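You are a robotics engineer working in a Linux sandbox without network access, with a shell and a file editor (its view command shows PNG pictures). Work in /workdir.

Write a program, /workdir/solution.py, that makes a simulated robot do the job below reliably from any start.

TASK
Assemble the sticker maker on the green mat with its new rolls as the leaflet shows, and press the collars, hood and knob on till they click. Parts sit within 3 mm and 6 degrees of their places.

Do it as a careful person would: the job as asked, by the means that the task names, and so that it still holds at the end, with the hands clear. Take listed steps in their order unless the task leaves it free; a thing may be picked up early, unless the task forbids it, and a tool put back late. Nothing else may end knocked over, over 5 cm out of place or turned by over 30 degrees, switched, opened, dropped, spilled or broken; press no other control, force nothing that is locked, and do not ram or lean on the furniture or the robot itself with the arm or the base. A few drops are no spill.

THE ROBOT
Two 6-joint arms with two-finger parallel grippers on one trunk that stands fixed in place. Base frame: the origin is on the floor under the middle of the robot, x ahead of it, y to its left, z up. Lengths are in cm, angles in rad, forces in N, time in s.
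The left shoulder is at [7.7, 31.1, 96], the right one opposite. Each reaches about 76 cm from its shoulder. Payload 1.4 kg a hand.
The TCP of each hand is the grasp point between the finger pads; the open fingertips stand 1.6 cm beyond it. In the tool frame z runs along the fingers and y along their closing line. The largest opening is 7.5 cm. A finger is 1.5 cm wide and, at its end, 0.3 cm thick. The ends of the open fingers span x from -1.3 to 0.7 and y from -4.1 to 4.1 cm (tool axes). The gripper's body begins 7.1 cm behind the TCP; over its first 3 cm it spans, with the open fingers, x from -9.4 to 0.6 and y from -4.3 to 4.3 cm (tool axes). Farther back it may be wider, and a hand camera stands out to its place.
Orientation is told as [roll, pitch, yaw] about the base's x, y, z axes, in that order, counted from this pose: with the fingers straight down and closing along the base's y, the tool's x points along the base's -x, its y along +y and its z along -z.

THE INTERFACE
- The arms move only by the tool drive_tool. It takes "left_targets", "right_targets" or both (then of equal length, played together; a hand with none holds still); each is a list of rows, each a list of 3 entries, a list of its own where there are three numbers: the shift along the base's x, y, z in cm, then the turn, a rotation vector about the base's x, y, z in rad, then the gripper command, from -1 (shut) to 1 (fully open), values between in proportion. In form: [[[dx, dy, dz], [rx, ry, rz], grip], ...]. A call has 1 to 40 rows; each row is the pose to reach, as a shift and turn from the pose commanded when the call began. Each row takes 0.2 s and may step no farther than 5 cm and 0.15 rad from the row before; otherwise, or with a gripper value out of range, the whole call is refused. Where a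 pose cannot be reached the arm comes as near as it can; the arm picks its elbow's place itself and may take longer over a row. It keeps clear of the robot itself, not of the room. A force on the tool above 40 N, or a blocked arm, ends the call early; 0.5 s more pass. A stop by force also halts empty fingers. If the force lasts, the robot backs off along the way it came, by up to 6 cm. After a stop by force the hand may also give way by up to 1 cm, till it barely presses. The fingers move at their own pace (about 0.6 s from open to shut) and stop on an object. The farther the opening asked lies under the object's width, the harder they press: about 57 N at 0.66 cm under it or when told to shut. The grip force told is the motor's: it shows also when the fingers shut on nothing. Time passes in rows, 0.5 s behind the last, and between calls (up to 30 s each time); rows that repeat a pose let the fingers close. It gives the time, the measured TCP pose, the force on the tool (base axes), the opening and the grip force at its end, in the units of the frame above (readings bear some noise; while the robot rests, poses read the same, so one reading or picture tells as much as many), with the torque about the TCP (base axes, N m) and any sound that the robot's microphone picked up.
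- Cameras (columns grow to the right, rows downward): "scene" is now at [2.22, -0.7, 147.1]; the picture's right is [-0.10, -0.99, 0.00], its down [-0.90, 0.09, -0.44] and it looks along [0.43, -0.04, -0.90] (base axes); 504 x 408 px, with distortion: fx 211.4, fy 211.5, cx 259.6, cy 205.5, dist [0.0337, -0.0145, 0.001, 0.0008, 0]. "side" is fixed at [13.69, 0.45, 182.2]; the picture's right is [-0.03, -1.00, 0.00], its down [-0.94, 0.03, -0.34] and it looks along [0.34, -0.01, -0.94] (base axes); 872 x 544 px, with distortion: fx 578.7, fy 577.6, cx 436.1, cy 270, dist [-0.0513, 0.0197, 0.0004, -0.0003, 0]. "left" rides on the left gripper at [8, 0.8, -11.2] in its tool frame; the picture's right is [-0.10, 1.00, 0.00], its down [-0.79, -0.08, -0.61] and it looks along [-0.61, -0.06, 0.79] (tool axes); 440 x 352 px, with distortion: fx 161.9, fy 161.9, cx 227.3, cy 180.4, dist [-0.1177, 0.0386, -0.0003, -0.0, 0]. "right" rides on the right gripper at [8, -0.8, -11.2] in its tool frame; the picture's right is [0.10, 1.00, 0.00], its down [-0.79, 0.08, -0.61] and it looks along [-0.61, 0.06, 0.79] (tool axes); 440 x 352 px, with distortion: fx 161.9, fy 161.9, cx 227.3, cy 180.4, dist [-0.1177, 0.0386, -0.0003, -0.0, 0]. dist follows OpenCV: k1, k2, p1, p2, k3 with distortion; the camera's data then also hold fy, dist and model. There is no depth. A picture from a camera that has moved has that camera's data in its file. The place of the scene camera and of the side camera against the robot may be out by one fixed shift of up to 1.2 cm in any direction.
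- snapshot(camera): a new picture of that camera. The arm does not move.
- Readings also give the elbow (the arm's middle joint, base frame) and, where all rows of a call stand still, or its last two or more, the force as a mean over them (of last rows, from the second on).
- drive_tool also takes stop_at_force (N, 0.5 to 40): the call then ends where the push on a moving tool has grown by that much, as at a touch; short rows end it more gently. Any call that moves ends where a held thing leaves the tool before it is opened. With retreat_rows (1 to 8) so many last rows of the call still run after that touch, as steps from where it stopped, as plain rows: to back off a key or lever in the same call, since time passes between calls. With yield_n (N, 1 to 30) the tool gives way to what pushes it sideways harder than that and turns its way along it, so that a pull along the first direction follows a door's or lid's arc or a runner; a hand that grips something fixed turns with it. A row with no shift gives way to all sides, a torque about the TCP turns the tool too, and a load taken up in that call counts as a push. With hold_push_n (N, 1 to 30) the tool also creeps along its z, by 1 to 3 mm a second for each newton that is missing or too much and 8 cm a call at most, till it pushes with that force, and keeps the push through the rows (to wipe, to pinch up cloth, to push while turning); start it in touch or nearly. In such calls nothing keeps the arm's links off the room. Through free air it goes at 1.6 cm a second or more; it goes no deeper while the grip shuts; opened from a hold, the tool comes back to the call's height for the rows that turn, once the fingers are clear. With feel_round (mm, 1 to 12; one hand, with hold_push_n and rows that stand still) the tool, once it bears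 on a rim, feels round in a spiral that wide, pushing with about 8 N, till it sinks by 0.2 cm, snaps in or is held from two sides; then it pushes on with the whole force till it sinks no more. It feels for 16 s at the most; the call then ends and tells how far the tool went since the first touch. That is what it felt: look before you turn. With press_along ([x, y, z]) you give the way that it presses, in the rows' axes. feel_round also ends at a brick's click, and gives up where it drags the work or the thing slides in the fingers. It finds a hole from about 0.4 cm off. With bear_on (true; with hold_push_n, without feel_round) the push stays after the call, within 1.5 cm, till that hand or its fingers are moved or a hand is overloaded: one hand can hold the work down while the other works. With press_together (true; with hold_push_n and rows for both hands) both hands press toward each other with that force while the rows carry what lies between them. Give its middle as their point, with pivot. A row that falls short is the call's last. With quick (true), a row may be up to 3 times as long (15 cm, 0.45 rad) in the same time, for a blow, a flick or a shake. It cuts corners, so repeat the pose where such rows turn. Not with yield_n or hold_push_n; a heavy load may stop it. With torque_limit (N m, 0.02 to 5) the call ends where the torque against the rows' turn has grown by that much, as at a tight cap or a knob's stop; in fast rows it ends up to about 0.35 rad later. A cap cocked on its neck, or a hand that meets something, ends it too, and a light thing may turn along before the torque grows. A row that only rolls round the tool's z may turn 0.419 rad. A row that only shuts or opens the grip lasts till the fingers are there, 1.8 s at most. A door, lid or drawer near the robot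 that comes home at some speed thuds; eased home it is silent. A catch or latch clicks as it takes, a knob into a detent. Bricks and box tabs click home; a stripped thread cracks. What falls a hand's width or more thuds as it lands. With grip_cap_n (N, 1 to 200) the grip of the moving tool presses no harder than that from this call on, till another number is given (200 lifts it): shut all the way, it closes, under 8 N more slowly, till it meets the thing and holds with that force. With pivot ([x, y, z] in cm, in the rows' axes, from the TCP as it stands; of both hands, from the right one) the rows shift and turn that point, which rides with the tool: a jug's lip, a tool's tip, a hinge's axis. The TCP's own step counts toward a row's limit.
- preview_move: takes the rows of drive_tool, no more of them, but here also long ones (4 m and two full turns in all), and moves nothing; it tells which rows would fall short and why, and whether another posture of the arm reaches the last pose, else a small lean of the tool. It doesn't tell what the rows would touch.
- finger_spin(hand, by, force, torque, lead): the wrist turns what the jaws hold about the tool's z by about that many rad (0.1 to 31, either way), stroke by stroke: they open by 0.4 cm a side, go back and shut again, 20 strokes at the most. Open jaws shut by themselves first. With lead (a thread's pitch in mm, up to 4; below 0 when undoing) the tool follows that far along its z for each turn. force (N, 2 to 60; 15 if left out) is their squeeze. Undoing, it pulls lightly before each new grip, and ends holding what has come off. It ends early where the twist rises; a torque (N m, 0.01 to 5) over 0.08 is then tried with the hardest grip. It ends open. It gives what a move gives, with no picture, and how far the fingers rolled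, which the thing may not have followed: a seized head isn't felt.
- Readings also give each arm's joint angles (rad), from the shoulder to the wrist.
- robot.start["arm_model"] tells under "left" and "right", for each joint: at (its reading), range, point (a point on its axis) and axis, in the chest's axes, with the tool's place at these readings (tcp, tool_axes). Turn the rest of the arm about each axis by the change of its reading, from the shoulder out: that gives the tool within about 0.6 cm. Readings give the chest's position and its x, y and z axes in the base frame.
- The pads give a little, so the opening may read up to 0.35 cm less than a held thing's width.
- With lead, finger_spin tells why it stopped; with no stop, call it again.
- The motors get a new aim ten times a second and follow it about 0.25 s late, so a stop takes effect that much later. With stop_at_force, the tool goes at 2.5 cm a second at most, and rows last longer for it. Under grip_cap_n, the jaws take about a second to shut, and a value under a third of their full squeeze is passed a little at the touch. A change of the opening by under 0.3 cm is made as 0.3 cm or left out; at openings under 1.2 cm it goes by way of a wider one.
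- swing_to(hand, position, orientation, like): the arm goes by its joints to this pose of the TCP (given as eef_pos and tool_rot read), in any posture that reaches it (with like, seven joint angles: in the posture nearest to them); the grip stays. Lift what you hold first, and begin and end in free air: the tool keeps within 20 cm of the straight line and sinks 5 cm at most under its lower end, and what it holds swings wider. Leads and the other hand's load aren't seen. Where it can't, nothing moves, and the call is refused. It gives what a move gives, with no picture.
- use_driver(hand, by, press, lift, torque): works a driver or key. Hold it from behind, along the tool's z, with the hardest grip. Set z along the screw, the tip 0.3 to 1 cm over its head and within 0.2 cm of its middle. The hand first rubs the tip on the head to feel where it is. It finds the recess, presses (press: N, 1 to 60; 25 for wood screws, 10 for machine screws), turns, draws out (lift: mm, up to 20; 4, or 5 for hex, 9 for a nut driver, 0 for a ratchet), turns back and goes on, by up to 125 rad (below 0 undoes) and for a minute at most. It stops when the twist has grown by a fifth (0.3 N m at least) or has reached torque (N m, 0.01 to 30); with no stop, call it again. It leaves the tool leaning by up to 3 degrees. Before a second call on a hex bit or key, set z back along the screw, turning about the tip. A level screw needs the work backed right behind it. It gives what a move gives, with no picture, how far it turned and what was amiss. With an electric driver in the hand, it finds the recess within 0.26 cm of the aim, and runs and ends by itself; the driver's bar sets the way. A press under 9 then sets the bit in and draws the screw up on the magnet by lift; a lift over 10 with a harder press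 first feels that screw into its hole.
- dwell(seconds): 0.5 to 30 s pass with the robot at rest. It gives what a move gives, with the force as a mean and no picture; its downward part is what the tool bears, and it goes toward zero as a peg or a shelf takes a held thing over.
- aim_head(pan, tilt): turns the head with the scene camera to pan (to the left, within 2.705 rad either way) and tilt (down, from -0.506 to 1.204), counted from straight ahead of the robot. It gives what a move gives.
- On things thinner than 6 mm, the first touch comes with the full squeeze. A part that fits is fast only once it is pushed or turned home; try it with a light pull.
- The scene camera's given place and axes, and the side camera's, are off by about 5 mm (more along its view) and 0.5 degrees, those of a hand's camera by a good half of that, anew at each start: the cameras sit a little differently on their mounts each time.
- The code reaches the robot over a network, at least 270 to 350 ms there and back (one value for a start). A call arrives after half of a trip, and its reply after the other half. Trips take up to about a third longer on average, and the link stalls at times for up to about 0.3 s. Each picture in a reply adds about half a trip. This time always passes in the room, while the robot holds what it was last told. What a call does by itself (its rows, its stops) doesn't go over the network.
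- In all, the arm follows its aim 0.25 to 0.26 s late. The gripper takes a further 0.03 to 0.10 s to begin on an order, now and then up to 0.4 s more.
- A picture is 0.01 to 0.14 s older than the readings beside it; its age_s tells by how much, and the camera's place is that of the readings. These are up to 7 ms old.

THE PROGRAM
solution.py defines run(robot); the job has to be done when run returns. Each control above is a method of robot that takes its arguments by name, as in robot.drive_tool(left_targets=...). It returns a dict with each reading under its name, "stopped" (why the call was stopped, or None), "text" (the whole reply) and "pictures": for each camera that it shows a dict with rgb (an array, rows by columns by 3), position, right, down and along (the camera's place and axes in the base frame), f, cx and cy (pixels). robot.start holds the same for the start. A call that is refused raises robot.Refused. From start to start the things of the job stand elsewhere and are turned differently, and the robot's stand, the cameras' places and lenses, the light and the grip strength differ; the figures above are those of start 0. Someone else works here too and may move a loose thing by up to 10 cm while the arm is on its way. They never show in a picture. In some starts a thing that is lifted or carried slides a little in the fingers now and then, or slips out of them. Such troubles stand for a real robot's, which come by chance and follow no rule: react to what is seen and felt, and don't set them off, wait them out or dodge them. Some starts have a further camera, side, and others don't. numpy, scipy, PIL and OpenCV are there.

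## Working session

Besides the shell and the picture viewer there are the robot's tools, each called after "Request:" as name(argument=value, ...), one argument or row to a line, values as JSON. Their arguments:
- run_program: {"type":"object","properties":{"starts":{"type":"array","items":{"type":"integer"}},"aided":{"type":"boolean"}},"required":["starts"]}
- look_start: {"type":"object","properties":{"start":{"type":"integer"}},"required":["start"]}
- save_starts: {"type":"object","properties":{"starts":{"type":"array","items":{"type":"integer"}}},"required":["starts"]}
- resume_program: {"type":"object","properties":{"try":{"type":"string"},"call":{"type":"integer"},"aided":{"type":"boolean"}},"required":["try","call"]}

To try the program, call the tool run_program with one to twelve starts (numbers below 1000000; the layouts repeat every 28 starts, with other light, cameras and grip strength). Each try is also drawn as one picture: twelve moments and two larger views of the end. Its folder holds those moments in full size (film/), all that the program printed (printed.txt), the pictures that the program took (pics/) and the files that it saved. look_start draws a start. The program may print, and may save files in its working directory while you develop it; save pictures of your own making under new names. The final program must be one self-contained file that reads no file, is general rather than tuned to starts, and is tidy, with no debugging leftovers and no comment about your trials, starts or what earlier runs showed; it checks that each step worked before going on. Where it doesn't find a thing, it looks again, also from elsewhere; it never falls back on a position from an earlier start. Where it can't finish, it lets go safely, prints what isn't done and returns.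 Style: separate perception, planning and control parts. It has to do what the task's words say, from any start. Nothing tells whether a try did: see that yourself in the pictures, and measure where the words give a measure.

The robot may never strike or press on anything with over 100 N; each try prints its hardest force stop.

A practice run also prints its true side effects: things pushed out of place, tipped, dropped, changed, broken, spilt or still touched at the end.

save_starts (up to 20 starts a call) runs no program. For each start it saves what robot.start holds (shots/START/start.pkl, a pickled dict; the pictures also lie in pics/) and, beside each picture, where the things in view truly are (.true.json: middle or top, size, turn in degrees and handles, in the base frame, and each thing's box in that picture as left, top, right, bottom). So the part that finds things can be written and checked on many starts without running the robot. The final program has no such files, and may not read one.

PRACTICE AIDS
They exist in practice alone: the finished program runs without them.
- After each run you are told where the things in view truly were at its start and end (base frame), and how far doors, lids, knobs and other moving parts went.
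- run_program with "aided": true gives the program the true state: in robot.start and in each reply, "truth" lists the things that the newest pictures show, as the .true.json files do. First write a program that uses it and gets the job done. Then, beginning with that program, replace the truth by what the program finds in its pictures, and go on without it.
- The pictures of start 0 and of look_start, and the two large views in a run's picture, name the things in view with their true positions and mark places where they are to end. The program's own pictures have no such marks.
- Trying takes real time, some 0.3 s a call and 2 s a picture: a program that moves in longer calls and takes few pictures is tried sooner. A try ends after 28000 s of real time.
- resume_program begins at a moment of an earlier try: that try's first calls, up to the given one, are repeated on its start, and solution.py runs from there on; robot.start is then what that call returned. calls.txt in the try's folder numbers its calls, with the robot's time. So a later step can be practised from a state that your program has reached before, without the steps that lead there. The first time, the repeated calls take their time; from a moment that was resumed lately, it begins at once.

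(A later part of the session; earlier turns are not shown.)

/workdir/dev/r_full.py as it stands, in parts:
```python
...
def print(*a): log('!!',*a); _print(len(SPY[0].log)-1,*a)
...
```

```bash
cd /workdir; ls runs/057_start96/pics | wc -l; ls runs/057_start96/pics | grep png | tail -30 | tr '\n' ' '; echo; ls runs/057_start96/film; ls runs/057_start93/pics | grep png | wc -l; cat src/50_planning.py 2>/dev/null | sed -n 1,400p; ls src
```

```text
1176
906_right.png 908_right.png 913_right.png 915_right.png 920_right.png 922_right.png 927_right.png 931_right.png 933_right.png 938_right.png 940_right.png 942_right.png 947_right.png 949_right.png 951_right.png 953_right.png 957_right.png 961_right.png 963_right.png 965_right.png 970_right.png 972_right.png 977_right.png 979_right.png 984_right.png 986_right.png 989_right.png 994_right.png 996_right.png 998_right.png 
00_0s.png
01_76s.png
02_151s.png
03_319s.png
04_612s.png
05_842s.png
06_1158s.png
07_1426s.png
08_1950s.png
09_2664s.png
10_2953s.png
11_3386s.png
135


# =============================================================================================
# Planning: how to hold a part, and by which stations it gets to its seat
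# =============================================================================================

# The seat is in the base's frame. At entry above it the part meets its pin, and above clear it
# is free of its neighbours too.
Step = namedtuple('Step', 'kind seat entry clear clicks')
STEPS = ([Step('roller', flat_pose(p.x, p.y, PLATE_TOP), 3.35, 3.8, False) for p in ROLLER_PINS]
         + [Step('guide', flat_pose(SLOT.x, SLOT.y, PLATE_TOP), 1.08, 1.08, False),
            Step('spool', flat_pose(SPOOL_PIN.x, SPOOL_PIN.y, PLATE_TOP), 2.55, 2.65, False)]
         + [Step(kind, flat_pose(s.x, s.y, PLATE_TOP), 3.85, 3.85, False)
            for kind, s in zip(('adhesive roll', 'backing roll'), SPINDLES)]
         + [Step('collar', flat_pose(s.x, s.y, s.high), .85, .85, True) for s in SPINDLES]
         + [Step('hood', flat_pose(0, 0, PLATE_TOP), .7, 1.3, True),
            Step('knob', flat_pose(SPOOL_PIN.x, SPOOL_PIN.y, PLATE_TOP + SPOOL_STUB.low), 1., 1., True)])

CLICKING = {step.kind for step in STEPS if step.clicks}

# A place to grip. The point lies by depth beyond the TCP, the fingertips stay above the floor,
# and the yaws (degrees) turn the closing line away from the part's y axis.
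Handle = namedtuple('Handle', 'point yaws width depth floor cost')
ROLL_HANDLES = [Handle((0, 0, 2.6), [0], 5., .5, .3, 0)]
HANDLES = {
    'roller': [Handle((0, 0, 2.7), [0], 2., .6, .3, 0), Handle((0, 0, 3.1), [0], 2., 1.1, .3, .4),
               Handle((0, 0, 2.3), [0], 2., 1.1, .3, .6), Handle((0, 0, 1.1), [0], 2., 1.1, .3, 1.)],
    'guide': [Handle((0, 0, 2.9), [90, 270], 3.4, .6, .3, 0), Handle((0, 0, 3.1), [0, 180], .38, .9, .3, 1.5)],
    'spool': [Handle((0, 0, 4.55), [0], 4.2, .6, .3, 0), Handle((0, 0, 2.6), [0], 2.38, .9, .6, 1.),
              Handle((0, 0, .15), [0], 4.2, 1., -1., 3.)],
    'adhesive roll': ROLL_HANDLES,
    'backing roll': ROLL_HANDLES,
    'collar': [Handle((0, 0, .7), [0], 2.36, 1.15, .27, 0)],
    'hood': [Handle((0, 0, 6.3), [90, 270], 3.86, .9, 5.6, 0), Handle((0, 0, 6.3), [0, 180], 1.26, .9, 5.6, .3)],
    'knob': [Handle((0, 0, 1.1), [0], 3.32, .9, .35, 0), Handle((0, 0, 1.4), [0], 3.32, 1.15, .35, .6),
             Handle((0, 0, 1.45), [0], 3.32, 1.35, .35, 2.)],
    'base': [Handle((1.2, 0, 2.3), [0, 180], 2.68, 1., 1.4, 0),
             *[Handle((p.x, p.y, 2.6), range(0, 360, 30), .58, .9, 1.4, 1.) for p in ROLLER_PINS],
             *[Handle((s.x, s.y, 3.2), range(0, 360, 30), 1.2, .5, 1.4, 2.5) for s in SPINDLES]],
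}
CAMERA_CORNERS = ((7.65, -12.05), (8.9, -11.05), (8.7, -13.45), (10., -12.45))
FINGER_GAP, TIGHT_GAP = .65, .3
LEG_COST, MOST_LEGS = 4., 5
MOST_LEAN = np.radians(64)

Hold = namedtuple('Hold', 'frame width opening cost')
Leg = namedtuple('Leg', 'arm hold take put last cost')


@lru_cache(None)
def gripper_balls(opening, side):
    """The gripper as rows of x, y, z and radius, in the tool's frame."""
    balls = []
    for z in (1.5, 1.1, .7, .3, -.2, -.8, -1.4, -2.2, -3.1, -4., -4.9, -6.3):
        low, high, thick = (np.interp(-z, -FINGER_SECTIONS[:, 0], column) for column in FINGER_SECTIONS[:, 1:].T)
        radius = min(thick / 2, .45)
        layers = np.linspace(radius, thick - radius, int(np.ceil(thick / .9)))
        xs = np.linspace(low + radius, high - radius, int((high - low) / max(.35, 2.2 * radius)) + 2)
        balls += [(x, sign * (opening / 2 + y), z, radius) for x in xs for y in layers for sign in (-1, 1)]
    balls += [(x, y, -7.6, 1.3) for x in np.linspace(-8.5, 0, 5) for y in np.linspace(-3.4, 3.4, 4)]
    balls += [(-4.4, 0, z, 3.5) for z in (-11, -14, -17)]
    balls += [(x, .1 * x * side, -11.6, 1.2) for x in (1, 3, 5, 7)] + [(8.8, .8 * side, -12.2, 1.4)]
    balls += [(x, .8 * side + y, z, .65) for x, z in CAMERA_CORNERS for y in (-1.1, 1.1)]
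    return np.array(balls)


def part_balls(kind, frame):
    """A part as balls, in the frame that its pose is given in."""
    step = 1.5 if kind in LARGE else 1.
    points = apply(frame, volume_points(SHAPES[kind], step))
    return np.c_[points, np.zeros(len(points))]


def clearance(tools, balls, obstacles):
    """The least gap, up to 3 cm, between the balls and the obstacles for each pose of the tool."""
    return (distance(apply(tools, balls[:, :3]), obstacles, 3. + balls[:, 3]) - balls[:, 3]).min(-1)


def flat_holds(gap):
    """Holds for the guide as it lies flat: a corner of each fingertip takes an edge, just above the ground."""
    plate, holds = SHAPES['guide'][0], []
    lying = pose(about(0, np.pi / 2), plate.half_y * UP)
    reach, low, high, _ = FINGER_SECTIONS[0]
    across, lengthwise = ((-90, 90), 2 * plate.half_x), ((0, 180), plate.high)
    places = [((0, -2.4, .13), across, 2.), ((0, -2., .13), lengthwise, 5.)]
    if gap < FINGER_GAP:
        places += [((0, -up, .13), across, 4.) for up in (.7, 1.5, 3.3)]
        places += [((x, -2., z), lengthwise, 5 + 10 * z) for x, z in ((-1, .13), (1, .13), (-.7, .25), (.7, .25))]
    for (place, (yaws, width), cost), pitch in product(places, np.radians(np.arange(-30, 53, 4))):
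        for turn in tool_turn(np.radians(yaws), pitch):
            corner = turn @ [np.interp(pitch, (-.1, .1), (low, high)), 0, reach]
            holds.append(Hold(inverse(lying) @ pose(turn, place - corner), width, width + 2 * gap, cost))
    return holds


def end_holds(kind, gap):
    """The hold by its two ends for a roller or a roll that lies crosswise."""
    body, turn = SHAPES[kind][0], about(0, np.pi / 2)
    frame = pose(turn, middle_of(kind) - max(2.2 - body.radius, .5) * turn[:, 2])
    return [Hold(frame, body.high, body.high + 2 * gap, 4.)]


@lru_cache(None)
def holds_for(kind, finely, gap):
    """The poses of the tool in the part's frame in which nothing but the pads touch it."""
    pitches = np.r_[-135:160:2] if finely else np.r_[-35:66:5, -135:-40:10, 75:160:10]
    if kind in LARGE:
        pitches = np.r_[-10:56:8]
    holds = []
    for handle, pitch in product(HANDLES[kind], np.radians(pitches)):
        tips = handle.floor + (1.6 - handle.depth) * np.cos(pitch) + .6 * abs(np.sin(pitch))
        point = np.r_[handle.point[:2], max(handle.point[2], tips)]
        cost = handle.cost + 12 * max(pitch - .67, 0) * (kind in LARGE)
        for turn in tool_turn(np.radians(handle.yaws), pitch):
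            frame = pose(turn, point - handle.depth * turn[:, 2])
            openings = handle.width + np.array([.4, .9, 2 * gap])
            if all(clearance(frame, gripper_balls(o, 0), [(SHAPES[kind], np.eye(4))]) > .12 for o in openings):
                holds.append(Hold(frame, handle.width, openings[-1], cost))
    return holds + (flat_holds(gap) if kind == 'guide' else end_holds(kind, gap) if 'roll' in kind else [])


def posture_costs(arm, tools, pressing):
    """How awkward each tool pose is for the arm; infinite where it cannot be had.

    A stretched arm is unsteady, and a wrist that stands far beside the fingers cannot press hard.
    """
    lean, slant = np.arccos(np.clip(-tools[..., 2, 2], -1, 1)), abs(tools[..., 2, 1])
    costs = np.full(lean.shape, np.inf)
    sane = (lean < MOST_LEAN) & (slant < .37)
    q = arm.model.joints(tools[sane])
    margin = np.minimum(arm.model.margin(tools[sane]), arm.model.margin(shifted(tools[sane], 5 * UP)) + .03)
    strain = 2.5 * np.exp(-np.maximum(margin, 0) / .07) + 20 * np.maximum(.8 - q[:, 2], 0) ** 2
    if pressing:
        strain += .8 * np.maximum(wrist_lever(q, arm.side) - 6, 0)
    strain += 1.5 * lean[sane] ** 2 + 12 * slant[sane] ** 2 + .1 * q[:, 5] ** 2
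    costs[sane] = np.where(margin > .025, strain, np.inf)
    for tool in arm.shunned:
        unlike = 3 - (tools[..., :3, :3] * tool[:3, :3]).sum((-1, -2))
        costs += 2 * np.exp(-unlike / .15) * (length(tools[..., :2, 3] - tool[:2, 3]) < 4)
    return costs


def crowding_costs(tools, frames, kind, hold, side, obstacles):
    """How near the hand comes to things as it goes straight down to a part at frames and shuts."""
    lifts = shifted(tools[:, None], np.outer([0, .8, 2., 3.5, 5.], UP))
    wide, shut = gripper_balls(hold.opening, side), gripper_balls(hold.width, side)
    gaps = np.minimum(clearance(lifts, wide, obstacles), clearance(lifts, shut, obstacles))
    own = clearance(inverse(frames)[:, None] @ lifts, wide, [(SHAPES[kind], np.eye(4))]).min(1)
    costs = 4 * np.exp(-np.maximum(gaps[:, 1:].min(1), 0) / .3)
    return np.where((gaps.min(1) > .08) & (own > .15), costs, np.inf)


def blind_costs(arm, tools):
    """The trunk's plate may come between the hand's camera and the fingertips."""
    sight = apply(tools, np.outer([1, .85, .7, .55], arm.mount[:3, 3]))
    return 4. * (distance(sight, [([TRUNK], arm.model.from_base)]).min(-1) < 1.7)


class Station:
    """A place where a part is taken or put, in any of several poses, and what each hold costs there.

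    The costs leave out crowding until they are checked.
    """

    def __init__(self, kind, frames, arms, holds, obstacles, extra=0., weight=1., pressing=False):
        self.kind, self.frames, self.arms, self.holds, self.obstacles = kind, frames, arms, holds, obstacles
        tools = frames @ np.array([hold.frame for hold in holds])[:, None]
        self.each = np.array([weight * posture_costs(arm, tools, pressing) + extra for arm in arms])
        self.costs = self.each.min(-1)
        self.checked = np.zeros(self.costs.shape, bool)

    def check(self, choice):
        """Makes the cost of one arm and hold exact; tells whether it already was."""
        if self.checked[choice]:
            return True
        costs, arm, hold = self.each[choice], self.arms[choice[0]], self.holds[choice[1]]
        tried = np.flatnonzero(np.isfinite(costs))
        tools = self.frames[tried] @ hold.frame
        costs[tried] += crowding_costs(tools, self.frames[tried], self.kind, hold, arm.side, self.obstacles)
        costs[tried] += blind_costs(arm, tools)
        self.costs[choice], self.checked[choice] = costs.min(), True
        return False

    def best_frame(self, choice):
        return self.frames[np.argmin(self.each[choice])]


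def cheapest_route(takes, puts, allowed):
    """The first leg of the cheapest way from takes[0] to puts[0]; the other stations are relays."""
    arms, holds = takes[0].arms, takes[0].holds
    hold_costs = np.array([hold.cost for hold in holds]) + LEG_COST
    take, put = (np.array([station.costs for station in stations]) for stations in (takes, puts))
    legs = (take[:, None] + put + hold_costs).min((2, 3)) + np.where(allowed, 0, np.inf)
    while True:
        to_go, route = [legs[:, 0]], [0]
        for _ in range(MOST_LEGS - 1):
            to_go.append((legs + np.r_[0, to_go[-1][1:]]).min(1))
        if not np.isfinite(to_go[-1][0]):
            return None
        for rest in to_go[-2::-1] + [np.full(len(puts), np.inf)]:
            route.append(int(np.argmin(legs[route[-1]] + np.r_[0, rest[1:]])))
            if route[-1] == 0:
                break
        choices = [np.unravel_index(np.argmin(take[i] + put[j] + hold_costs), take.shape[1:])
                   for i, j in zip(route[:-1], route[1:])]
        exact = True
        for i, j, choice in zip(route[:-1], route[1:], choices):
            if not (takes[i].check(choice) and puts[j].check(choice)):
                exact, take[i], put[j] = False, takes[i].costs, puts[j].costs
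                legs[i] = (take[i] + put + hold_costs).min((1, 2)) + np.where(allowed[i], 0, np.inf)
                legs[:, j] = (take + put[j] + hold_costs).min((1, 2)) + np.where(allowed[:, j], 0, np.inf)
                break
        if exact:
            first = choices[0]
            return Leg(arms[first[0]], holds[first[1]], takes[0].best_frame(first),
                       puts[route[1]].best_frame(first), route[1] == 0, to_go[-1][0])


def free_poses(kind, turns, things, count, apart, near):
    """Roomy poses on the mat for a part, some way apart, with what each costs."""
    spots = np.mgrid[-12:13:2, -28:29:2].reshape(2, -1).T.astype(float)
    frames = rested(kind, np.repeat(turns, len(spots), 0), np.tile(spots, (len(turns), 1)), [])
    points = apply(frames, volume_points(SHAPES[kind][:1 if kind in LARGE else 3], 2.5))
    room = distance(points, things, 6.).min(1)
    rim = (MAT_HALF - abs(points[..., :2])).min((1, 2))
    middles = apply(frames, middle_of(kind))[:, :2]
    costs = np.where((room > 1.2) & (rim > (0 if kind in LARGE else 2)),
                     1.5 * np.exp(-room / 2) + .015 * length(middles - near[:2]), np.inf)
    chosen = []
    for k in np.argsort(costs)[:np.isfinite(costs).sum()]:
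        rivals = [j for j in chosen if j // len(spots) == k // len(spots)]
        if len(rivals) < count and all(length(middles[k] - middles[j]) >= apart for j in rivals):
            chosen.append(k)
    return frames[chosen], costs[chosen]


def leaning_poses(kind, frames):
    """An upright round part may be let go leaning, by up to half of what would topple it."""
    if kind not in ROUND or not is_upright(frames[0]):
        return frames, np.zeros(len(frames))
    rim = np.array([SHAPES[kind][0].radius, 0, 0])
    angles = np.array([0, .1, .2, .35, .5, .6])
    angles = angles[angles < .52 * np.arctan2(rim[0], middle_of(kind)[2])]
    leans = pose(about(1, angles), rim - about(1, angles) @ rim)
    return (frames @ leans[:, None]).reshape(-1, 4, 4), np.repeat(1.5 * np.arange(len(angles)), len(frames))


def relay_poses(scene, part, near, standing):
    """Where a part may be set down on the way, with costs: upright, and also lying if it does not stand yet.

    The thin guide falls over easily, so it is rather laid flat.
    """
    things, turns = scene.things(part) + scene.furniture, about(2, np.radians(np.arange(0, 360, 30)))
    if part.kind in LARGE:
        return free_poses(part.kind, turns, things, 3, 8., near)
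    if part.kind == 'guide':
        frames, costs = free_poses(part.kind, np.r_[turns[:6], turns @ about(0, np.pi / 2)], things, 6, 10., near)
        return frames, costs + 12 * frames[:, 2, 2]
    frames, costs = free_poses(part.kind, np.eye(3)[None], things, 24, 5.5, near)
    if not standing:
        turns = about(2, np.radians(np.arange(0, 360, 45))) @ about(0, np.pi / 2)
        lying, lying_costs = free_poses(part.kind, turns, things, 5, 9., near)
        frames, costs = np.r_[frames, lying], np.r_[costs, lying_costs]
    return frames, costs


def plan_leg(scene, part, goals, arms, goal_costs=0.):
    """The next carry that brings a part toward one of the goal poses, or None."""
    legs = (plan_with(holds_for(part.kind, finely, gap), scene, part, goals, arms, goal_costs)
            for finely, gap in ((False, FINGER_GAP), (True, FINGER_GAP), (True, TIGHT_GAP)))
    return next(filter(None, legs), None)


def plan_with(holds, scene, part, goals, arms, goal_costs):
    kind, obstacles = part.kind, scene.obstacles(part)
    takes = [Station(kind, lookalikes(kind, part.frame), arms, holds, obstacles)]
    puts = [Station(kind, goals, arms, holds, obstacles, goal_costs, 1.3, kind in CLICKING)]
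    ready = [is_upright(part.frame) or kind not in ROUND]
    direct = cheapest_route(takes, puts, np.array([ready]))
    if direct and direct.cost < 2 * LEG_COST + 1 or kind == 'base':
        return direct
    near = (part.frame[:3, 3] + goals[0, :3, 3]) / 2
    for frame, cost in zip(*relay_poses(scene, part, near, tilt_of(part.frame) < 1)):
        frames = lookalikes(kind, frame)
        takes.append(Station(kind, frames, arms, holds, obstacles))
        frames, extra = leaning_poses(kind, frames)
        puts.append(Station(kind, frames, arms, holds, obstacles, extra + cost))
        ready.append(is_upright(frame) or kind not in ROUND)
    allowed = np.ones((len(takes), len(puts)), bool)
    allowed[:, 0] = ready
    return cheapest_route(takes, puts, allowed)


def plan_held(scene, part, goals, arm, hold, goal_costs=0.):
    """The best of the goal poses for a part that is already in the hand, or None."""
    station = Station(part.kind, goals, [arm], [hold], scene.obstacles(part), goal_costs)
    station.check((0, 0))
    return station.best_frame((0, 0)) if np.isfinite(station.costs[0, 0]) else None


def neighbours(scene, part):
    """The parts near one that can be carried off, the nearest first. The base can only while it is bare."""
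    bare = all(other.seat is None for other in scene.parts)
    points = apply(part.frame, volume_points(part.shape, 1.))
    gaps = {other: distance(points, [(other.shape, other.frame)], 9.).min() for other in scene.parts
            if other is not part and other.frame is not None and (bare or other is not scene.base)}
    return [other for other in sorted(gaps, key=gaps.get) if gaps[other] < 6]


def plan_away(scene, part, other, arms):
    """The next carry that gets a part out of the way of another one, or None."""
    frames, costs = relay_poses(scene, part, part.frame[:3, 3], True)
    away = length(frames[:, :2, 3] - other.frame[:2, 3]) > (21 if part.kind in LARGE else 13)
    if not away.any():
        return None
    goals = np.array([lookalikes(part.kind, frame) for frame in frames[away][:6]])
    return plan_leg(scene, part, np.concatenate(goals), arms, np.repeat(costs[away][:6], goals.shape[1]))


def reach_to(points, arms):
    """How far the points lie out from the nearer shoulder."""
    return np.min([length(points[..., :2] - arm.shoulder[:2]) for arm in arms], 0)


def ways_to_take(scene, part, arms):
    """The easiest poses of the tool, each with its balls, in which a part could be taken but for the base."""
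    holds, ways = holds_for(part.kind, True, FINGER_GAP), []
    station = Station(part.kind, lookalikes(part.kind, part.frame), arms, holds, scene.obstacles(part, scene.base))
    for choice in sorted(np.ndindex(station.costs.shape), key=station.costs.__getitem__):
        if len(ways) < 30 and np.isfinite(station.costs[choice]):
            station.check(choice)
            arm, hold = arms[choice[0]], holds[choice[1]]
            if np.isfinite(station.costs[choice]):
                ways.append((station.best_frame(choice) @ hold.frame, gripper_balls(hold.opening, arm.side)))
    return ways


def base_goals(scene, arms):
    """Poses, with costs, to which the base is worth moving.

    It is, if it overhangs the mat, lies far off, or bars the low way to a part beyond it.
    """
    pins = np.array([step.seat[:3, 3] for step in STEPS])
    far_parts = [part for part in scene.parts[1:] if part.frame is not None and reach_to(part.frame[:3, 3], arms) > 60]
    approaches = [ways_to_take(scene, part, arms) for part in far_parts]

    def strain(frames):
        points = apply(frames, pins)[..., :2]
        overhang = (abs(points) - MAT_HALF + 1.5).max((-1, -2))
        barred = sum(np.max([clearance(inverse(frames) @ tool, balls, [(SHAPES['base'], np.eye(4))])
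                             for tool, balls in ways], 0) < .6 for ways in approaches if ways)
        return .4 * np.maximum(reach_to(points, arms).max(-1) - 57, 0) + 8 * (overhang > 0) + 8 * barred

    here = scene.base.frame
    turns = about(2, yaw_of(here) + np.radians([0, -15, 15]))
    frames, costs = free_poses('base', turns, scene.things(scene.base) + scene.furniture, 99, 0., here[:3, 3])
    costs = strain(frames) + costs + .05 * length(frames[:, :2, 3] - here[:2, 3])
    costs += abs(wrapped(yaw_of(frames) - yaw_of(here)))
    worthwhile = [k for k in np.argsort(costs)[:20] if costs[k] < strain(here) - .5]
    return frames[worthwhile], costs[worthwhile]


# ---- Free moves and viewpoints ----

def raised(tool, balls, obstacles, least):
    """The pose straight above, by least or more, at which the hand is well clear of everything."""
    tools = shifted(tool, np.outer(least + np.arange(0, 12, .5), UP))
    return tools[np.argmax(np.r_[clearance(tools[:-1], balls, obstacles) > 1.3, True])]


def lifted(arm, tool, level):
    """The pose raised to a level, and moved along the arm's reach as far as its joints need."""
    inward = unit((arm.shoulder - tool[:3, 3]) * [1, 1, 0])
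    rise = max(level - tool[2, 3], 0)
    ways = np.array(sorted(range(-6, 16), key=abs)) * min(rise / 6, 1)
    tools = shifted(tool, rise * UP + np.outer(ways, inward))
    return tools[np.argmax(np.minimum(arm.model.margin(tools), .12))]


def safe_route(arm, goal, balls, obstacles, lowest):
    """Poses by which the hand goes up, over everything at the least height that will do, and down."""
    best, start = None, arm.pose
    spare = np.maximum(1.8 - clearance(np.array([start, goal]), balls, obstacles), 0)
    for level in lowest + np.arange(0, 20, 1.5):
        route = np.array([start, lifted(arm, start, level), lifted(arm, goal, level), goal])
        q = within_limits(arm.model.joints(route))
        room = min(clearance(arm.model.rough_pose(np.linspace(*q[k:k + 2], count)), balls, obstacles).min() + more
                   for k, count, more in ((0, 5, spare[0] + .2), (1, 30, 0), (2, 5, spare[1] + .2)))
        if best is None or room > best[0]:
            best = room, route[1:]
        if room > 1.8:
            break
    return best[1]


def viewpoint(arm, target, yaw, far, balls, obstacles):
    """A pose from which the hand's camera sees the target past the fingertips and the trunk, or None."""
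    sight = unit(np.array([-.3, 0, 1.]))
    for pitch in np.radians(sorted(range(-24, 50, 4), key=abs)):
        turn = tool_turn(yaw, pitch)
00_head.py
10_geometry.py
20_camera.py
30_shapes.py
40_finding.py
50_planning.py
60_arm.py
70_skills.py
```

View /workdir/runs/057_start96/film.png

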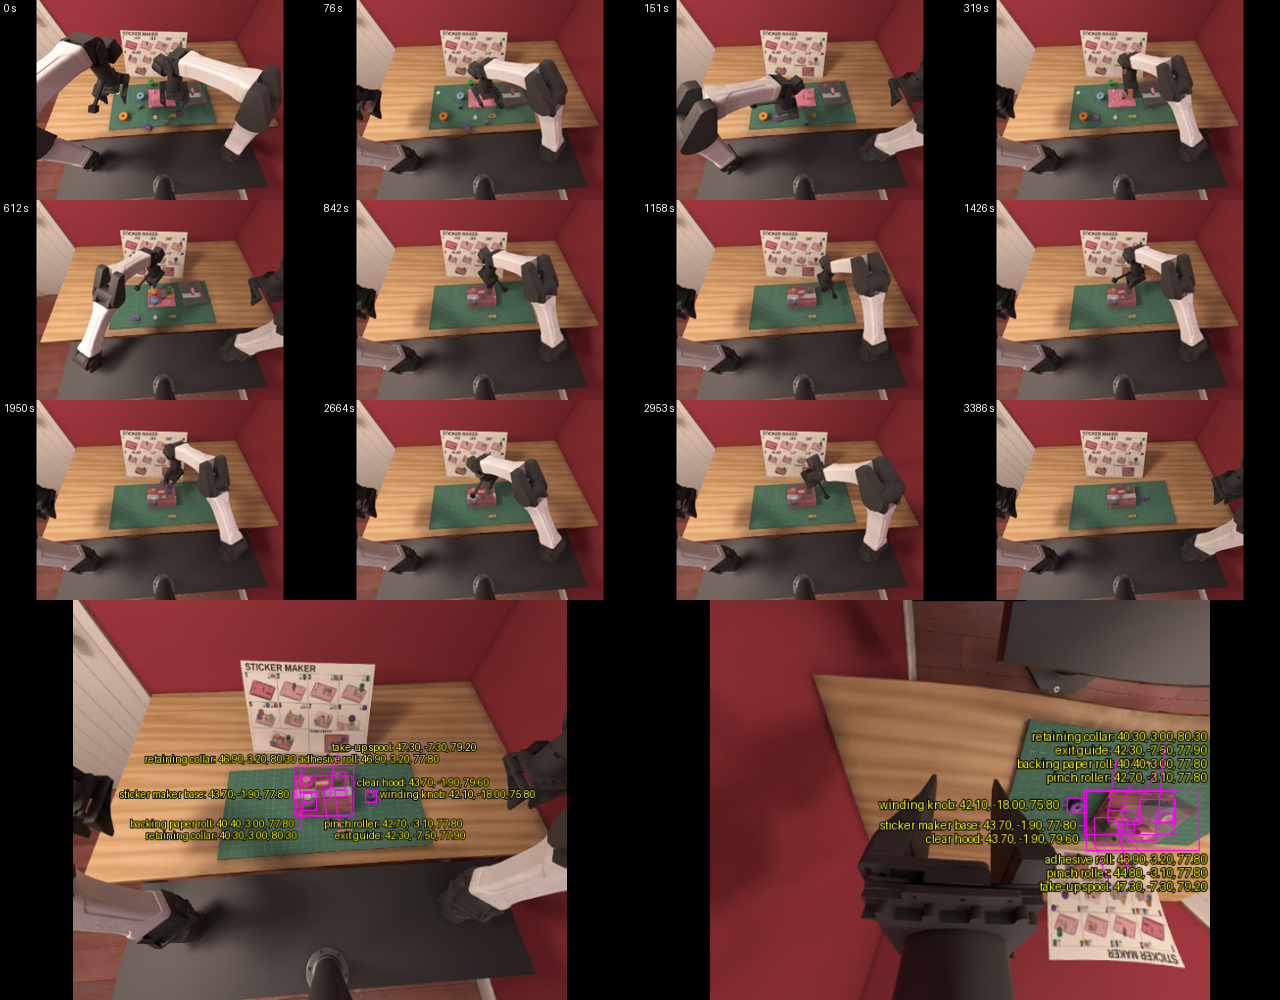

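```bash
cd /workdir/dev; cat > t80.py <<'EOF'
import cv2, numpy as np, glob, os, sys, re
def purple(im):
    h=cv2.cvtColor(im,cv2.COLOR_BGR2HSV); m=((h[...,0]>122)&(h[...,0]<150)&(h[...,1]>90)&(h[...,2]>40)).astype(np.uint8)
    n,l,s,c=cv2.connectedComponentsWithStats(m)
    if n<2: return None
    k=1+np.argmax(s[1:,4]); return c[k],s[k,4]
run=sys.argv[1]; lo,hi=int(sys.argv[2]),int(sys.argv[3]); N=int(sys.argv[4])
fs=sorted(glob.glob(f'/workdir/runs/{run}/pics/*.png'),key=lambda f:int(os.path.basename(f).split('_')[0]))
out=[]
for f in fs:
    n=int(os.path.basename(f).split('_')[0])
    if not lo<=n<=hi: continue
    im=cv2.imread(f); p=purple(im)
    if p is None or p[1]<int(sys.argv[5]): continue
    c=p[0]; crop=cv2.getRectSubPix(im,(64,64),tuple(map(float,c)))
    crop=cv2.resize(crop,None,fx=2.4,fy=2.4,interpolation=cv2.INTER_CUBIC); cv2.putText(crop,str(n),(2,12),0,.45,(255,255,255),1)
    out.append(crop)
print(len(out))
out=[out[int(i)] for i in np.linspace(0,len(out)-1,min(N,len(out)))]
while len(out)%8: out.append(np.zeros_like(out[0]))
cv2.imwrite('/tmp/k.png',np.vstack([np.hstack(out[i:i+8]) for i in range(0,len(out),8)]))
EOF
python t80.py 057_start96 0 640 40 150
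```

```text
119
```

View /tmp/k.png

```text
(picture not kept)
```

```bash
cd /workdir; cat src/40_finding.py
```

```text
# =============================================================================================
# Perception: finding the parts
# =============================================================================================

# Colours as hue range (degrees) and least saturation, once the mat has given the white balance.
HUES = {'mat': (180, 230, .2), 'wood': (280, 330, .2), 'pink': (0, 30, .3), 'purple': (38, 70, .35),
        'blue': (110, 165, .17), 'green': (215, 245, .5), 'yellow': (265, 290, .6), 'orange': (291, 315, .6)}
LABELS = {name: k + 1 for k, name in enumerate([*HUES, 'white', 'grey'])}
GREY_AGAINST_MAT = np.array([.33, .17])
PAINT = {'base': [('pink', SHAPES['base'][:1])],
         'hood': [('pink', [HOOD_BAR]), ('grey', [HOOD_SHELL])],
         'adhesive roll': [('orange', SHAPES['adhesive roll'])],
         'backing roll': [('blue', SHAPES['backing roll'])],
         'spool': [('green', SHAPES['spool'])],
         'knob': [('purple', SHAPES['knob'])],
         'guide': [('yellow', [SHAPES['guide'][0]._replace(low=HOLDER.high)])],
         'collar': [('white', SHAPES['collar'])],
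         'roller': [('grey', SHAPES['roller'])]}
# Heights over the ground at which a part's colour is looked for, and the blob's radius there.
SLICES = {'base': ([1.], 7.), 'hood': ([6.3], 1.2), 'adhesive roll': ([2.], 2.5),
          'backing roll': ([2.], 2.5), 'spool': ([2.1], 1.6), 'knob': ([1.], 1.6),
          'guide': ([2.6, .2], 1.), 'collar': ([.6], 1.2), 'roller': ([1.], 1.1)}
ROUND = ('roller', 'spool', 'adhesive roll', 'backing roll', 'collar', 'knob')
ENDS_ALIKE = ('roller', 'adhesive roll', 'backing roll', 'collar', 'guide')
LARGE = ('base', 'hood')
SEARCH_AREA = ((-20., 24.), (-50., 50.))


def middle_of(kind):
    return UP * max(solid.high for solid in SHAPES[kind]) / 2


def about_middle(kind, turns):
    return pose(turns, middle_of(kind) - turns @ middle_of(kind))


def lookalikes(kind, frame):
    """The poses of a part that cannot be told from this one."""
    turns = about(2, np.radians(np.arange(0, 360, 10))) if kind in ROUND else np.eye(3)[None]
    if kind == 'guide':
        turns = about(2, [0, np.pi])
    return frame @ about_middle(kind, turns)


def colour_labels(view, mat_colour):
    light = np.log(cv2.GaussianBlur(view.rgb, (0, 0), .6) + np.float32(10)) - np.log(mat_colour + 10)
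    red, blue = np.moveaxis(light[..., [0, 2]] - light[..., 1:2] - GREY_AGAINST_MAT, -1, 0)
    hue, saturation = np.degrees(np.arctan2(blue, red)) % 360, np.hypot(red, blue)
    labels = np.zeros(hue.shape, np.uint8)
    labels[(saturation < .17) & (light.mean(2) > .45)] = LABELS['white']
    labels[(saturation < .17) & (light.mean(2) < .35)] = LABELS['grey']
    for name, (low, high, least) in HUES.items():
        labels[(hue > low) & (hue < high) & (saturation > least)] = LABELS[name]
    return labels


def silhouette(view, things):
    """Mask of the pixels that the things, given as (shape, pose), may cover."""
    mask = np.zeros(view.blocked.shape, np.uint8)
    for shape, frame in things:
        for solid in shape:
            points = apply(frame, volume_points([solid], 2., -.25))
            local = apply(inverse(view.frame), points)
            points = points[local[:, 2] > .45 * length(local)]
            if len(points) > 2:
                cv2.fillConvexPoly(mask, cv2.convexHull(np.round(view.project(points)).astype(np.int32)), 1)
    return mask > 0


def colour_votes(sights, colour, points):
    """How much the points are seen in the colour, and how much they are seen at all.

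    A sight is a view with a mask of the pixels that tell nothing. With no colour given, any but
    the ground's will do.
    """
    hits, seen = np.zeros((2,) + points.shape[:-1])
    for view, unknown in sights:
        offset, uv = points - view.eye, view.project(points)
        far = length(offset)
        shown = view.shows(uv, 1) & (offset @ view.frame[:3, 2] > .45 * far) & (offset[..., 2] < -.2 * far)
        columns, rows = np.moveaxis(np.where(shown[..., None], uv + .5, 0).astype(int), -1, 0)
        weight = (shown & ~unknown[rows, columns]) * np.minimum((25 / far) ** 2, 1)
        label = view.labels[rows, columns]
        bare = (label == LABELS['mat']) | (label == LABELS['wood'])
        hit = label == LABELS[colour] if colour else ~bare
        seen += weight * np.where(hit | bare, 1, .3)
        hits += weight * hit
    return hits, seen


def colour_match(paint, frames, sights):
    """The share of a part that is seen in the colours of its paint, for a stack of poses."""
    shares = []
    for colour, solids in paint:
        size = max(2 * max(solid[2:-2]) for solid in solids)
        local = volume_points(solids, max(.8, size / 11), .15)
        hits, seen = colour_votes(sights, colour, apply(frames, local))
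        shares.append(hits.sum(1) / (seen.sum(1) + .05 * len(local)))
    return np.mean(shares, 0)


def ground_height(points, things):
    """Height of the table, the mat or a large flat part under each point."""
    height = np.where((abs(points[..., :2]) <= MAT_HALF).all(-1), 0, -MAT_THICKNESS)
    for shape, frame in things:
        slab = shape[0]
        if isinstance(slab, Box) and slab.half_y > 5:
            local = (points[..., :2] - frame[:2, 3]) @ frame[:2, :2]
            height = np.where((abs(local) <= slab[2:4]).all(-1), frame[2, 3] + slab.high, height)
    return height


def rested(kind, turns, spots, things):
    """Poses in which the part, turned so and with its middle over the spots, touches the ground."""
    local = volume_points(SHAPES[kind][:3], 3. if kind in LARGE else .6) - middle_of(kind)
    points = apply(pose(turns, np.c_[spots, np.zeros(len(spots))]), local)
    height = (ground_height(points, things) - points[..., 2]).max(1)
    return pose(turns, np.c_[spots, height] - turns @ middle_of(kind))


def resting_turns(kind, spot, slots):
    """The ways in which a part may rest at a spot: upright, lying, or leaning in a slot or on the mat's edge."""
    half_turn = about(2, np.radians(np.arange(0, 180, 15)))
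    if kind in LARGE:
        return [np.r_[half_turn, about(2, np.pi) @ half_turn]]
    lying = half_turn @ about(0, np.pi / 2)
    if kind == 'guide':
        return [half_turn, lying] + [slot[:3, :3] @ about(1, np.radians(leans)) for slot in slots
                                     if length(slot[:2, 3] - spot) < 2.5
                                     for leans in ((20, 35, 50), (-20, -35, -50), (65, 90, 115))]
    families = [np.eye(3)[None], lying] + [about(2, np.pi) @ lying] * (kind not in ENDS_ALIKE)
    for axis in (0, 1):
        if abs(abs(spot[axis]) - MAT_HALF[axis]) < 3.5:
            hinge = np.cross(UP, np.eye(3)[axis] * np.sign(spot[axis]))
            families += [rotation(np.outer(np.radians(leans), hinge)) for leans in ((12, 18, 24), (31, 38, 46))]
    return families


def likely_spots(kind, sights, things, count):
    """Places where the views agree on a blob of the part's colour and size."""
    cell, (heights, radius) = .4, SLICES[kind]
    grid = np.stack(np.meshgrid(*(np.arange(*span, cell) for span in SEARCH_AREA), [0.], indexing='ij'), -1)[:, :, 0]
    ground, score = ground_height(grid, things), 0
    for height in heights:
        hits, seen = colour_votes(sights, PAINT[kind][0][0], grid + UP * (ground + height)[..., None])
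        share = hits / (seen + .1)
        inner, outer = (cv2.GaussianBlur(share, (0, 0), k * radius / cell) for k in (.5, 1.5))
        score = np.maximum(score, inner - outer)
    reach = 2 * int(1.2 * radius / cell) + 1
    peaks = (score == cv2.dilate(score, np.ones((reach, reach), np.uint8))) & (score > max(.06, .35 * score.max()))
    return grid[peaks][np.argsort(-score[peaks])[:count], :2]


def closest_sights(sights, point, count=6):
    def nearness(sight):
        view, unknown = sight
        uv = view.project(point)
        shown = view.shows(uv) and not unknown[int(uv[1]), int(uv[0])]
        return (.1 + shown) * max(unit(point - view.eye) @ view.frame[:3, 2] - .45, 0) ** .3 / length(point - view.eye)
    return sorted(sights, key=nearness, reverse=True)[:count]


def varied_views(first, others, point, count=4):
    """A view, and close ones of the others that show a point from unlike directions."""
    def novelty(view):
        return min(length(unit(view.eye - point) - unit(v.eye - point)) for v in views) / length(view.eye - point)

    views, close = [first], [view for view, _ in closest_sights([(v, v.blocked) for v in others], point, 9)]
    while len(views) < min(count, len(close) + 1):
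        views.append(max(close, key=novelty))
    return views


def colour_pose(kind, paint, turns, spot, sights, things):
    """The pose near a spot, turned in about one of these ways, that fills the part's colour best."""
    spots = np.tile(spot, (len(turns), 1))
    moves = np.mgrid[-1:2, -1:2, -1:2].reshape(3, -1).T[np.argsort(np.arange(27) != 13)]
    for step, keep in [(2., 8), (1.3, 6)] * (kind in LARGE) + [(.8, 4), (.7, 3), (.5, 2), (.3, 2), (.2, 1), (.1, 1)]:
        tried_turns = (about(2, moves[:, 2] * min(step, .8) * .15) @ turns[:, None]).reshape(-1, 3, 3)
        tried_spots = (spots[:, None] + moves[:, :2] * step).reshape(-1, 2)
        frames = rested(kind, tried_turns, tried_spots, things)
        match = colour_match(paint, frames, sights).reshape(len(turns), -1)
        kept = np.argsort(-match.max(1))[:keep]
        best = kept * len(moves) + match.argmax(1)[kept]
        turns, spots = tried_turns[best], tried_spots[best]
    return frames[best[0]], match.max()


def is_upright(frame):
    return tilt_of(frame) < .05


def without_hood(things):
    """The things that hide what is behind them."""
    return [(shape, frame) for shape, frame in things if shape is not SHAPES['hood']]


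def contrast(kind, frame):
    """How plain a part's edges are. A lying roller shows nothing but grey against the green of the mat."""
    return .8 if kind == 'roller' and not is_upright(frame) else 1.


def refined(shape, frame, views, things, reaches=(3, 2, 1.5, 1.5), free=False):
    """Fits a resting part to the edges. Its tilt changes only if it leans or is set free, and the views are sure."""
    tilts = (abs(np.sin(2 * tilt_of(frame))) > .06 or free) and all(view.on_grid for view in views)
    doubt = np.array([.5, .5, .2, .15, .15, .3] if tilts else [1, 1, .002, .0005, .0005, .3])
    fit = fit_edges(shape, frame, views, doubt, without_hood(things), reaches, .4 if shape[0][2] > 5 else .25)
    if isinstance(shape[0], Cylinder):
        turn = turn_onto(frame[:3, 2], fit.frame[:3, 2]) @ frame[:3, :3]
        return fit._replace(frame=pose(turn, fit.frame[:3, 3]))
    return fit


def followed(shape, frame, views, things, enough):
    """Fits a part where it was, and also some way off in case it has been nudged."""
    near, wide = (refined(shape, frame, views, things, reaches) for reaches in ((2, 1.5, 1.5), (5, 4, 3, 2, 1.5, 1.5)))
    fit = wide if wide.support > near.support + .03 else near
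    if fit.support > enough:
        return fit
    starts = [*shifted(frame, .5 * about(2, np.radians(np.arange(0, 360, 60)))[:, :, 0]),
              *pose(about(2, [-.1, .1]) @ frame[:3, :3], frame[:3, 3])]
    nudged = max((refined(shape, start, views, things) for start in starts), key=lambda fit: fit.support)
    return nudged if nudged.support > fit.support + .06 else fit


def stands_out(shape, fit, views, things):
    """Whether a weak fit is still far better than those that chance gives beside it."""
    asides = 1.1 * about(2, yaw_of(fit.frame) + np.radians([20, 110, 200, 290]))[:, :, 0]
    chance = np.median([refined(shape, frame, views, things, (1.5, 1.5)).support
                        for frame in shifted(fit.frame, asides)])
    return fit.support > max(1.55 * chance, .2)


def sights_for(kind, views, things):
    """The views, each with the pixels that other things cover. The base's plate hides nothing."""
    if kind != 'hood':
        things = [(SPINDLES + SPINDLE_STUBS if shape is SHAPES['base'] else shape, frame) for shape, frame in things]
    return [(view, silhouette(view, things)) for view in views]


def find_part(kind, shape, views, things, furniture, slots):
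    """The likeliest pose of a part of this kind beside the known things, and a score up to 1."""
    sights, wide = sights_for(kind, views, things), (5, 4, 3, 2, 1.5, 1.5)
    paint = PAINT[kind] + [(None, shape)] * 3 * (kind == 'base' and len(shape) > len(SHAPES[kind]))
    all_over = [(paint[0][0], SHAPES[kind])]
    best_score, best_frame = 0., None
    for spot in likely_spots(kind, sights, things, 4):
        near = closest_sights(sights, np.r_[spot, 1.])
        close_views = [view for view, _ in near]

        def score_of(fit):
            return fit.support * (1 + 2 * colour_match(paint, fit.frame[None], near)[0]) / 3 * min(fit.count / 15, 1)

        guesses = [colour_pose(kind, paint if is_upright(turns[0]) else all_over, turns, spot, near, things)
                   for turns in resting_turns(kind, spot, slots)]
        frames = [frame for frame, match in guesses if match > .3]
        if kind in LARGE:
            frames += [frame @ flat_pose(0, 0, yaw=np.pi) for frame in frames]
        if kind == 'guide':
            frames += [frame @ about_middle(kind, about(1, np.pi / 2)) for frame in frames if abs(frame[2, 1]) > .9]
        fits = [refined(shape, frame, close_views, things, wide) for frame in frames]
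        if not fits:
            continue
        fit = max(fits, key=lambda fit: score_of(fit) + .04 * is_upright(fit.frame))
        freed = refined(shape, fit.frame, close_views, things, wide, free=True)
        if score_of(freed) > score_of(fit) + .1:
            fit = freed
        middle = apply(fit.frame, middle_of(kind))
        if score_of(fit) > best_score and middle[0] > SEARCH_AREA[0][0] and distance(middle, furniture) > .6:
            best_score, best_frame = score_of(fit), fit.frame
    return best_frame, best_score


def right_way_round(kind, frame, former):
    """Tells the ends of a lying part apart, where they look alike.

    Its top points as it did in its former pose, or else away from the mat that it has toppled off.
    """
    middle = apply(frame, middle_of(kind))[:2]
    way = former[:2, 2] + .3 * unit(middle - np.clip(middle, 3 - MAT_HALF, MAT_HALF - 3))
    if kind in ENDS_ALIKE and tilt_of(frame) > 1 and frame[:2, 2] @ way < 0:
        return frame @ about_middle(kind, about(1, np.pi))
    return frame


def find_leaflet(views):
    """The leaflet as a slab that leans back from its white foot behind the mat, or None."""
    xs, ys = np.arange(MAT_HALF[0] + 2, 34, .5), np.arange(-60, 60, .5)
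    grid = np.stack(np.meshgrid(xs, ys, [-MAT_THICKNESS], indexing='ij'), -1)[:, :, 0]
    hits, seen = colour_votes([(view, view.blocked) for view in views], 'white', grid)
    paper = cv2.morphologyEx((hits > .4 * seen + .02).astype(np.uint8), cv2.MORPH_OPEN, np.ones((3, 9), np.uint8))
    if paper.sum() < 100:
        return None
    front = np.argmax(paper.any(1))
    span = ys[paper[front:front + 8].any(0)]
    sheet = Box(1., 0, 1., max(np.ptp(span) / 2, 21.), -1., 30.)
    return [sheet], pose(about(1, .38), (xs[front] - .5, (span[0] + span[-1]) / 2, -MAT_THICKNESS))


def slide_in_hand(kind, held, view, mount, others):
    """The shift, in the tool's frame, by which a held part is seen to have slid down between the pads."""
    from_world = mount @ inverse(view.frame)
    view = copy(view)
    view.frame = mount
    others = [(shape, from_world @ frame) for shape, frame in without_hood(others)]
    farthest = np.clip(1.6 * middle_of(kind)[2], 1.5, 3)
    shifts = np.outer(np.arange(0, farthest, .1), unit(from_world[:3, 2] * [-1, 0, -1]))
    fits = [fit_edges(SHAPES[kind], shifted(held, shift), [view], [.03, .02, .03, .003, .01, .003], others,
                      (1.5, 1.5), .5 if kind in LARGE else .2) for shift in shifts]
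    support = np.array([fit.support * min(fit.count / max(.6 * fits[0].count, 25), 1) for fit in fits])
    return shifts[np.argmax(support)] * (support.max() > max(fits[0].support + .17, .42))


# ---- What is known of the table ----

KIT = ['base', 'hood', 'guide', 'adhesive roll', 'backing roll', 'spool', 'knob', 'collar', 'collar',
       'roller', 'roller']
GROUND = [([Box(0, 0, 200., 200., -20., -MAT_THICKNESS), Box(0, 0, *MAT_HALF, -20., 0)], np.eye(4))]
ANYWHERE = [([Box(2., 0, 22., 50., -1., 8.3)], np.eye(4))]  # the room in which a lost part may be


class Part:
    """A part of the kit. It lies at frame, or sits on the base at seat, or is held or lost."""

    def __init__(self, kind):
        self.kind, self.shape = kind, SHAPES[kind]
        self.frame = self.seat = self.last_seen = None
        self.former, self.held = np.eye(4), False
        self.valid_from, self.inspected, self.searches = 0, None, 0

    @property
    def lost(self):
        return self.frame is None and self.seat is None and not self.held


class Scene:
    """The parts, the furniture and the views that they are known from."""

    def __init__(self):
        self.parts = [Part(kind) for kind in KIT]
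        self.base, self.hood = self.parts[:2]
        self.furniture, self.views, self.holder = [], [], None

    def frame_of(self, part):
        if part.seat is None or self.base.frame is None:
            return part.frame
        return self.base.frame @ part.seat

    def fitted(self, step):
        return any(part.seat is step.seat for part in self.parts)

    def loose(self, kind):
        return [part for part in self.parts if part.kind == kind and part.frame is not None]

    def goals(self, step):
        return lookalikes(step.kind, self.base.frame @ step.seat)

    def things(self, *without):
        frames = [(part, self.frame_of(part)) for part in self.parts if part not in without]
        return [(part.shape, frame) for part, frame in frames if frame is not None]

    def beside(self, part):
        """The things other than a part and what belongs to its outline."""
        things = self.things(part, *[p for p in self.parts if part is self.base and p.seat is not None])
        if part.kind == 'guide' and self.holder is not None and HOLDER not in self.outline(part):
            things.append(([HOLDER], self.holder))
        return things

    def slots(self):
        """The poses of the slots that the guide may stand in."""
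        in_base = None if self.base.frame is None else self.base.frame @ flat_pose(SLOT.x, SLOT.y, PLATE_TOP)
        return [slot for slot in (self.holder, in_base) if slot is not None]

    def obstacles(self, *without):
        return self.things(*without) + self.furniture + GROUND

    def hazards(self):
        """What a travelling hand has to keep clear of."""
        return self.obstacles() + ANYWHERE * any(part.lost for part in self.parts)

    def outline(self, part):
        """A part's shape; the guide's with its holder, the base's with the parts that sit on it."""
        solids = list(part.shape)
        if part.kind == 'guide' and part.frame is not None and self.holder is not None:
            solids += [HOLDER] * bool(length(twist_between(self.holder, part.frame)) < .7)
        for fitted in self.parts:
            if part is self.base and fitted.seat is not None:
                x, y, z = fitted.seat[:3, 3]
                shape = [s._replace(low=s.high) if s is HOOD_SHELL else s for s in fitted.shape]
                solids += [s._replace(x=s.x + x, y=s.y + y, low=s.low + z, high=s.high + z) for s in shape]
        return solids

    def views_of(self, part, view):
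        """The newest view, with older ones from other sides where one view cannot tell the part's pose."""
        if not view.on_grid or is_upright(part.frame) and self.outline(part) != SHAPES['guide']:
            return [view]
        return varied_views(view, [v for v in self.views[part.valid_from:] if v is not view], part.frame[:3, 3])

    def faint(self, part):
        """Whether most edges of a part are those of the clear hood, or are seen through it."""
        return part is self.hood or part is self.base and (self.hood.held or self.hood.seat is not None)

    def lose(self, part, point=None):
        """Forgets where a part is, and that the views so far could tell."""
        part.last_seen = apply(self.frame_of(part), middle_of(part.kind)) if point is None else point
        self.set_down(part, None)

    def set_down(self, part, frame):
        part.frame, part.seat, part.held, part.valid_from = frame, None, False, len(self.views)
        part.former = part.former if frame is None else frame

    def add(self, view):
        """Takes in a view, and loses the parts that it should show and does not."""
        missing = [part for part in self.parts if part.frame is not None and self.denies(view, part)]
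        for part in missing:
            print('The %s is no longer where it was.' % part.kind)
            self.lose(part)
        self.views.append(view)

    def denies(self, view, part):
        colour, solids = PAINT[part.kind][0]
        points = apply(part.frame, volume_points(solids, 2. if part.kind == 'base' else .8, .3))
        if length(points.mean(0) - view.eye) > 36 or view.shows(view.project(points)).mean() < .5:
            return False
        sights = sights_for(part.kind, [view], self.things(part))
        (hits, seen), (mat, _), (wood, _) = (colour_votes(sights, name, points) for name in (colour, 'mat', 'wood'))
        against = seen - hits if part.kind == 'hood' else mat + wood
        return (seen > 0).mean() > .5 and against.sum() > (.3 if part.kind == 'base' else .75) * seen.sum()

    def find(self, part):
        """Looks for a part in the views that are still valid for it."""
        views = self.views[part.valid_from:][-16:]
        if not views:
            return False
        frame, score = find_part(part.kind, self.outline(part), views, self.beside(part), self.furniture, self.slots())
        if frame is None:
            return False
        least = .27 if self.faint(part) and not self.hood.held else .42 * contrast(part.kind, frame)
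        if score < least * (.8 if part.searches > 1 or not part.lost else 1):
            return False
        part.frame = part.former = right_way_round(part.kind, frame, part.former)
        if part.kind == 'guide' and self.holder is None and is_upright(frame) and frame[2, 3] < PLATE_TOP / 2:
            self.holder = frame
            self.furniture.append(([HOLDER], frame))
        return True
```

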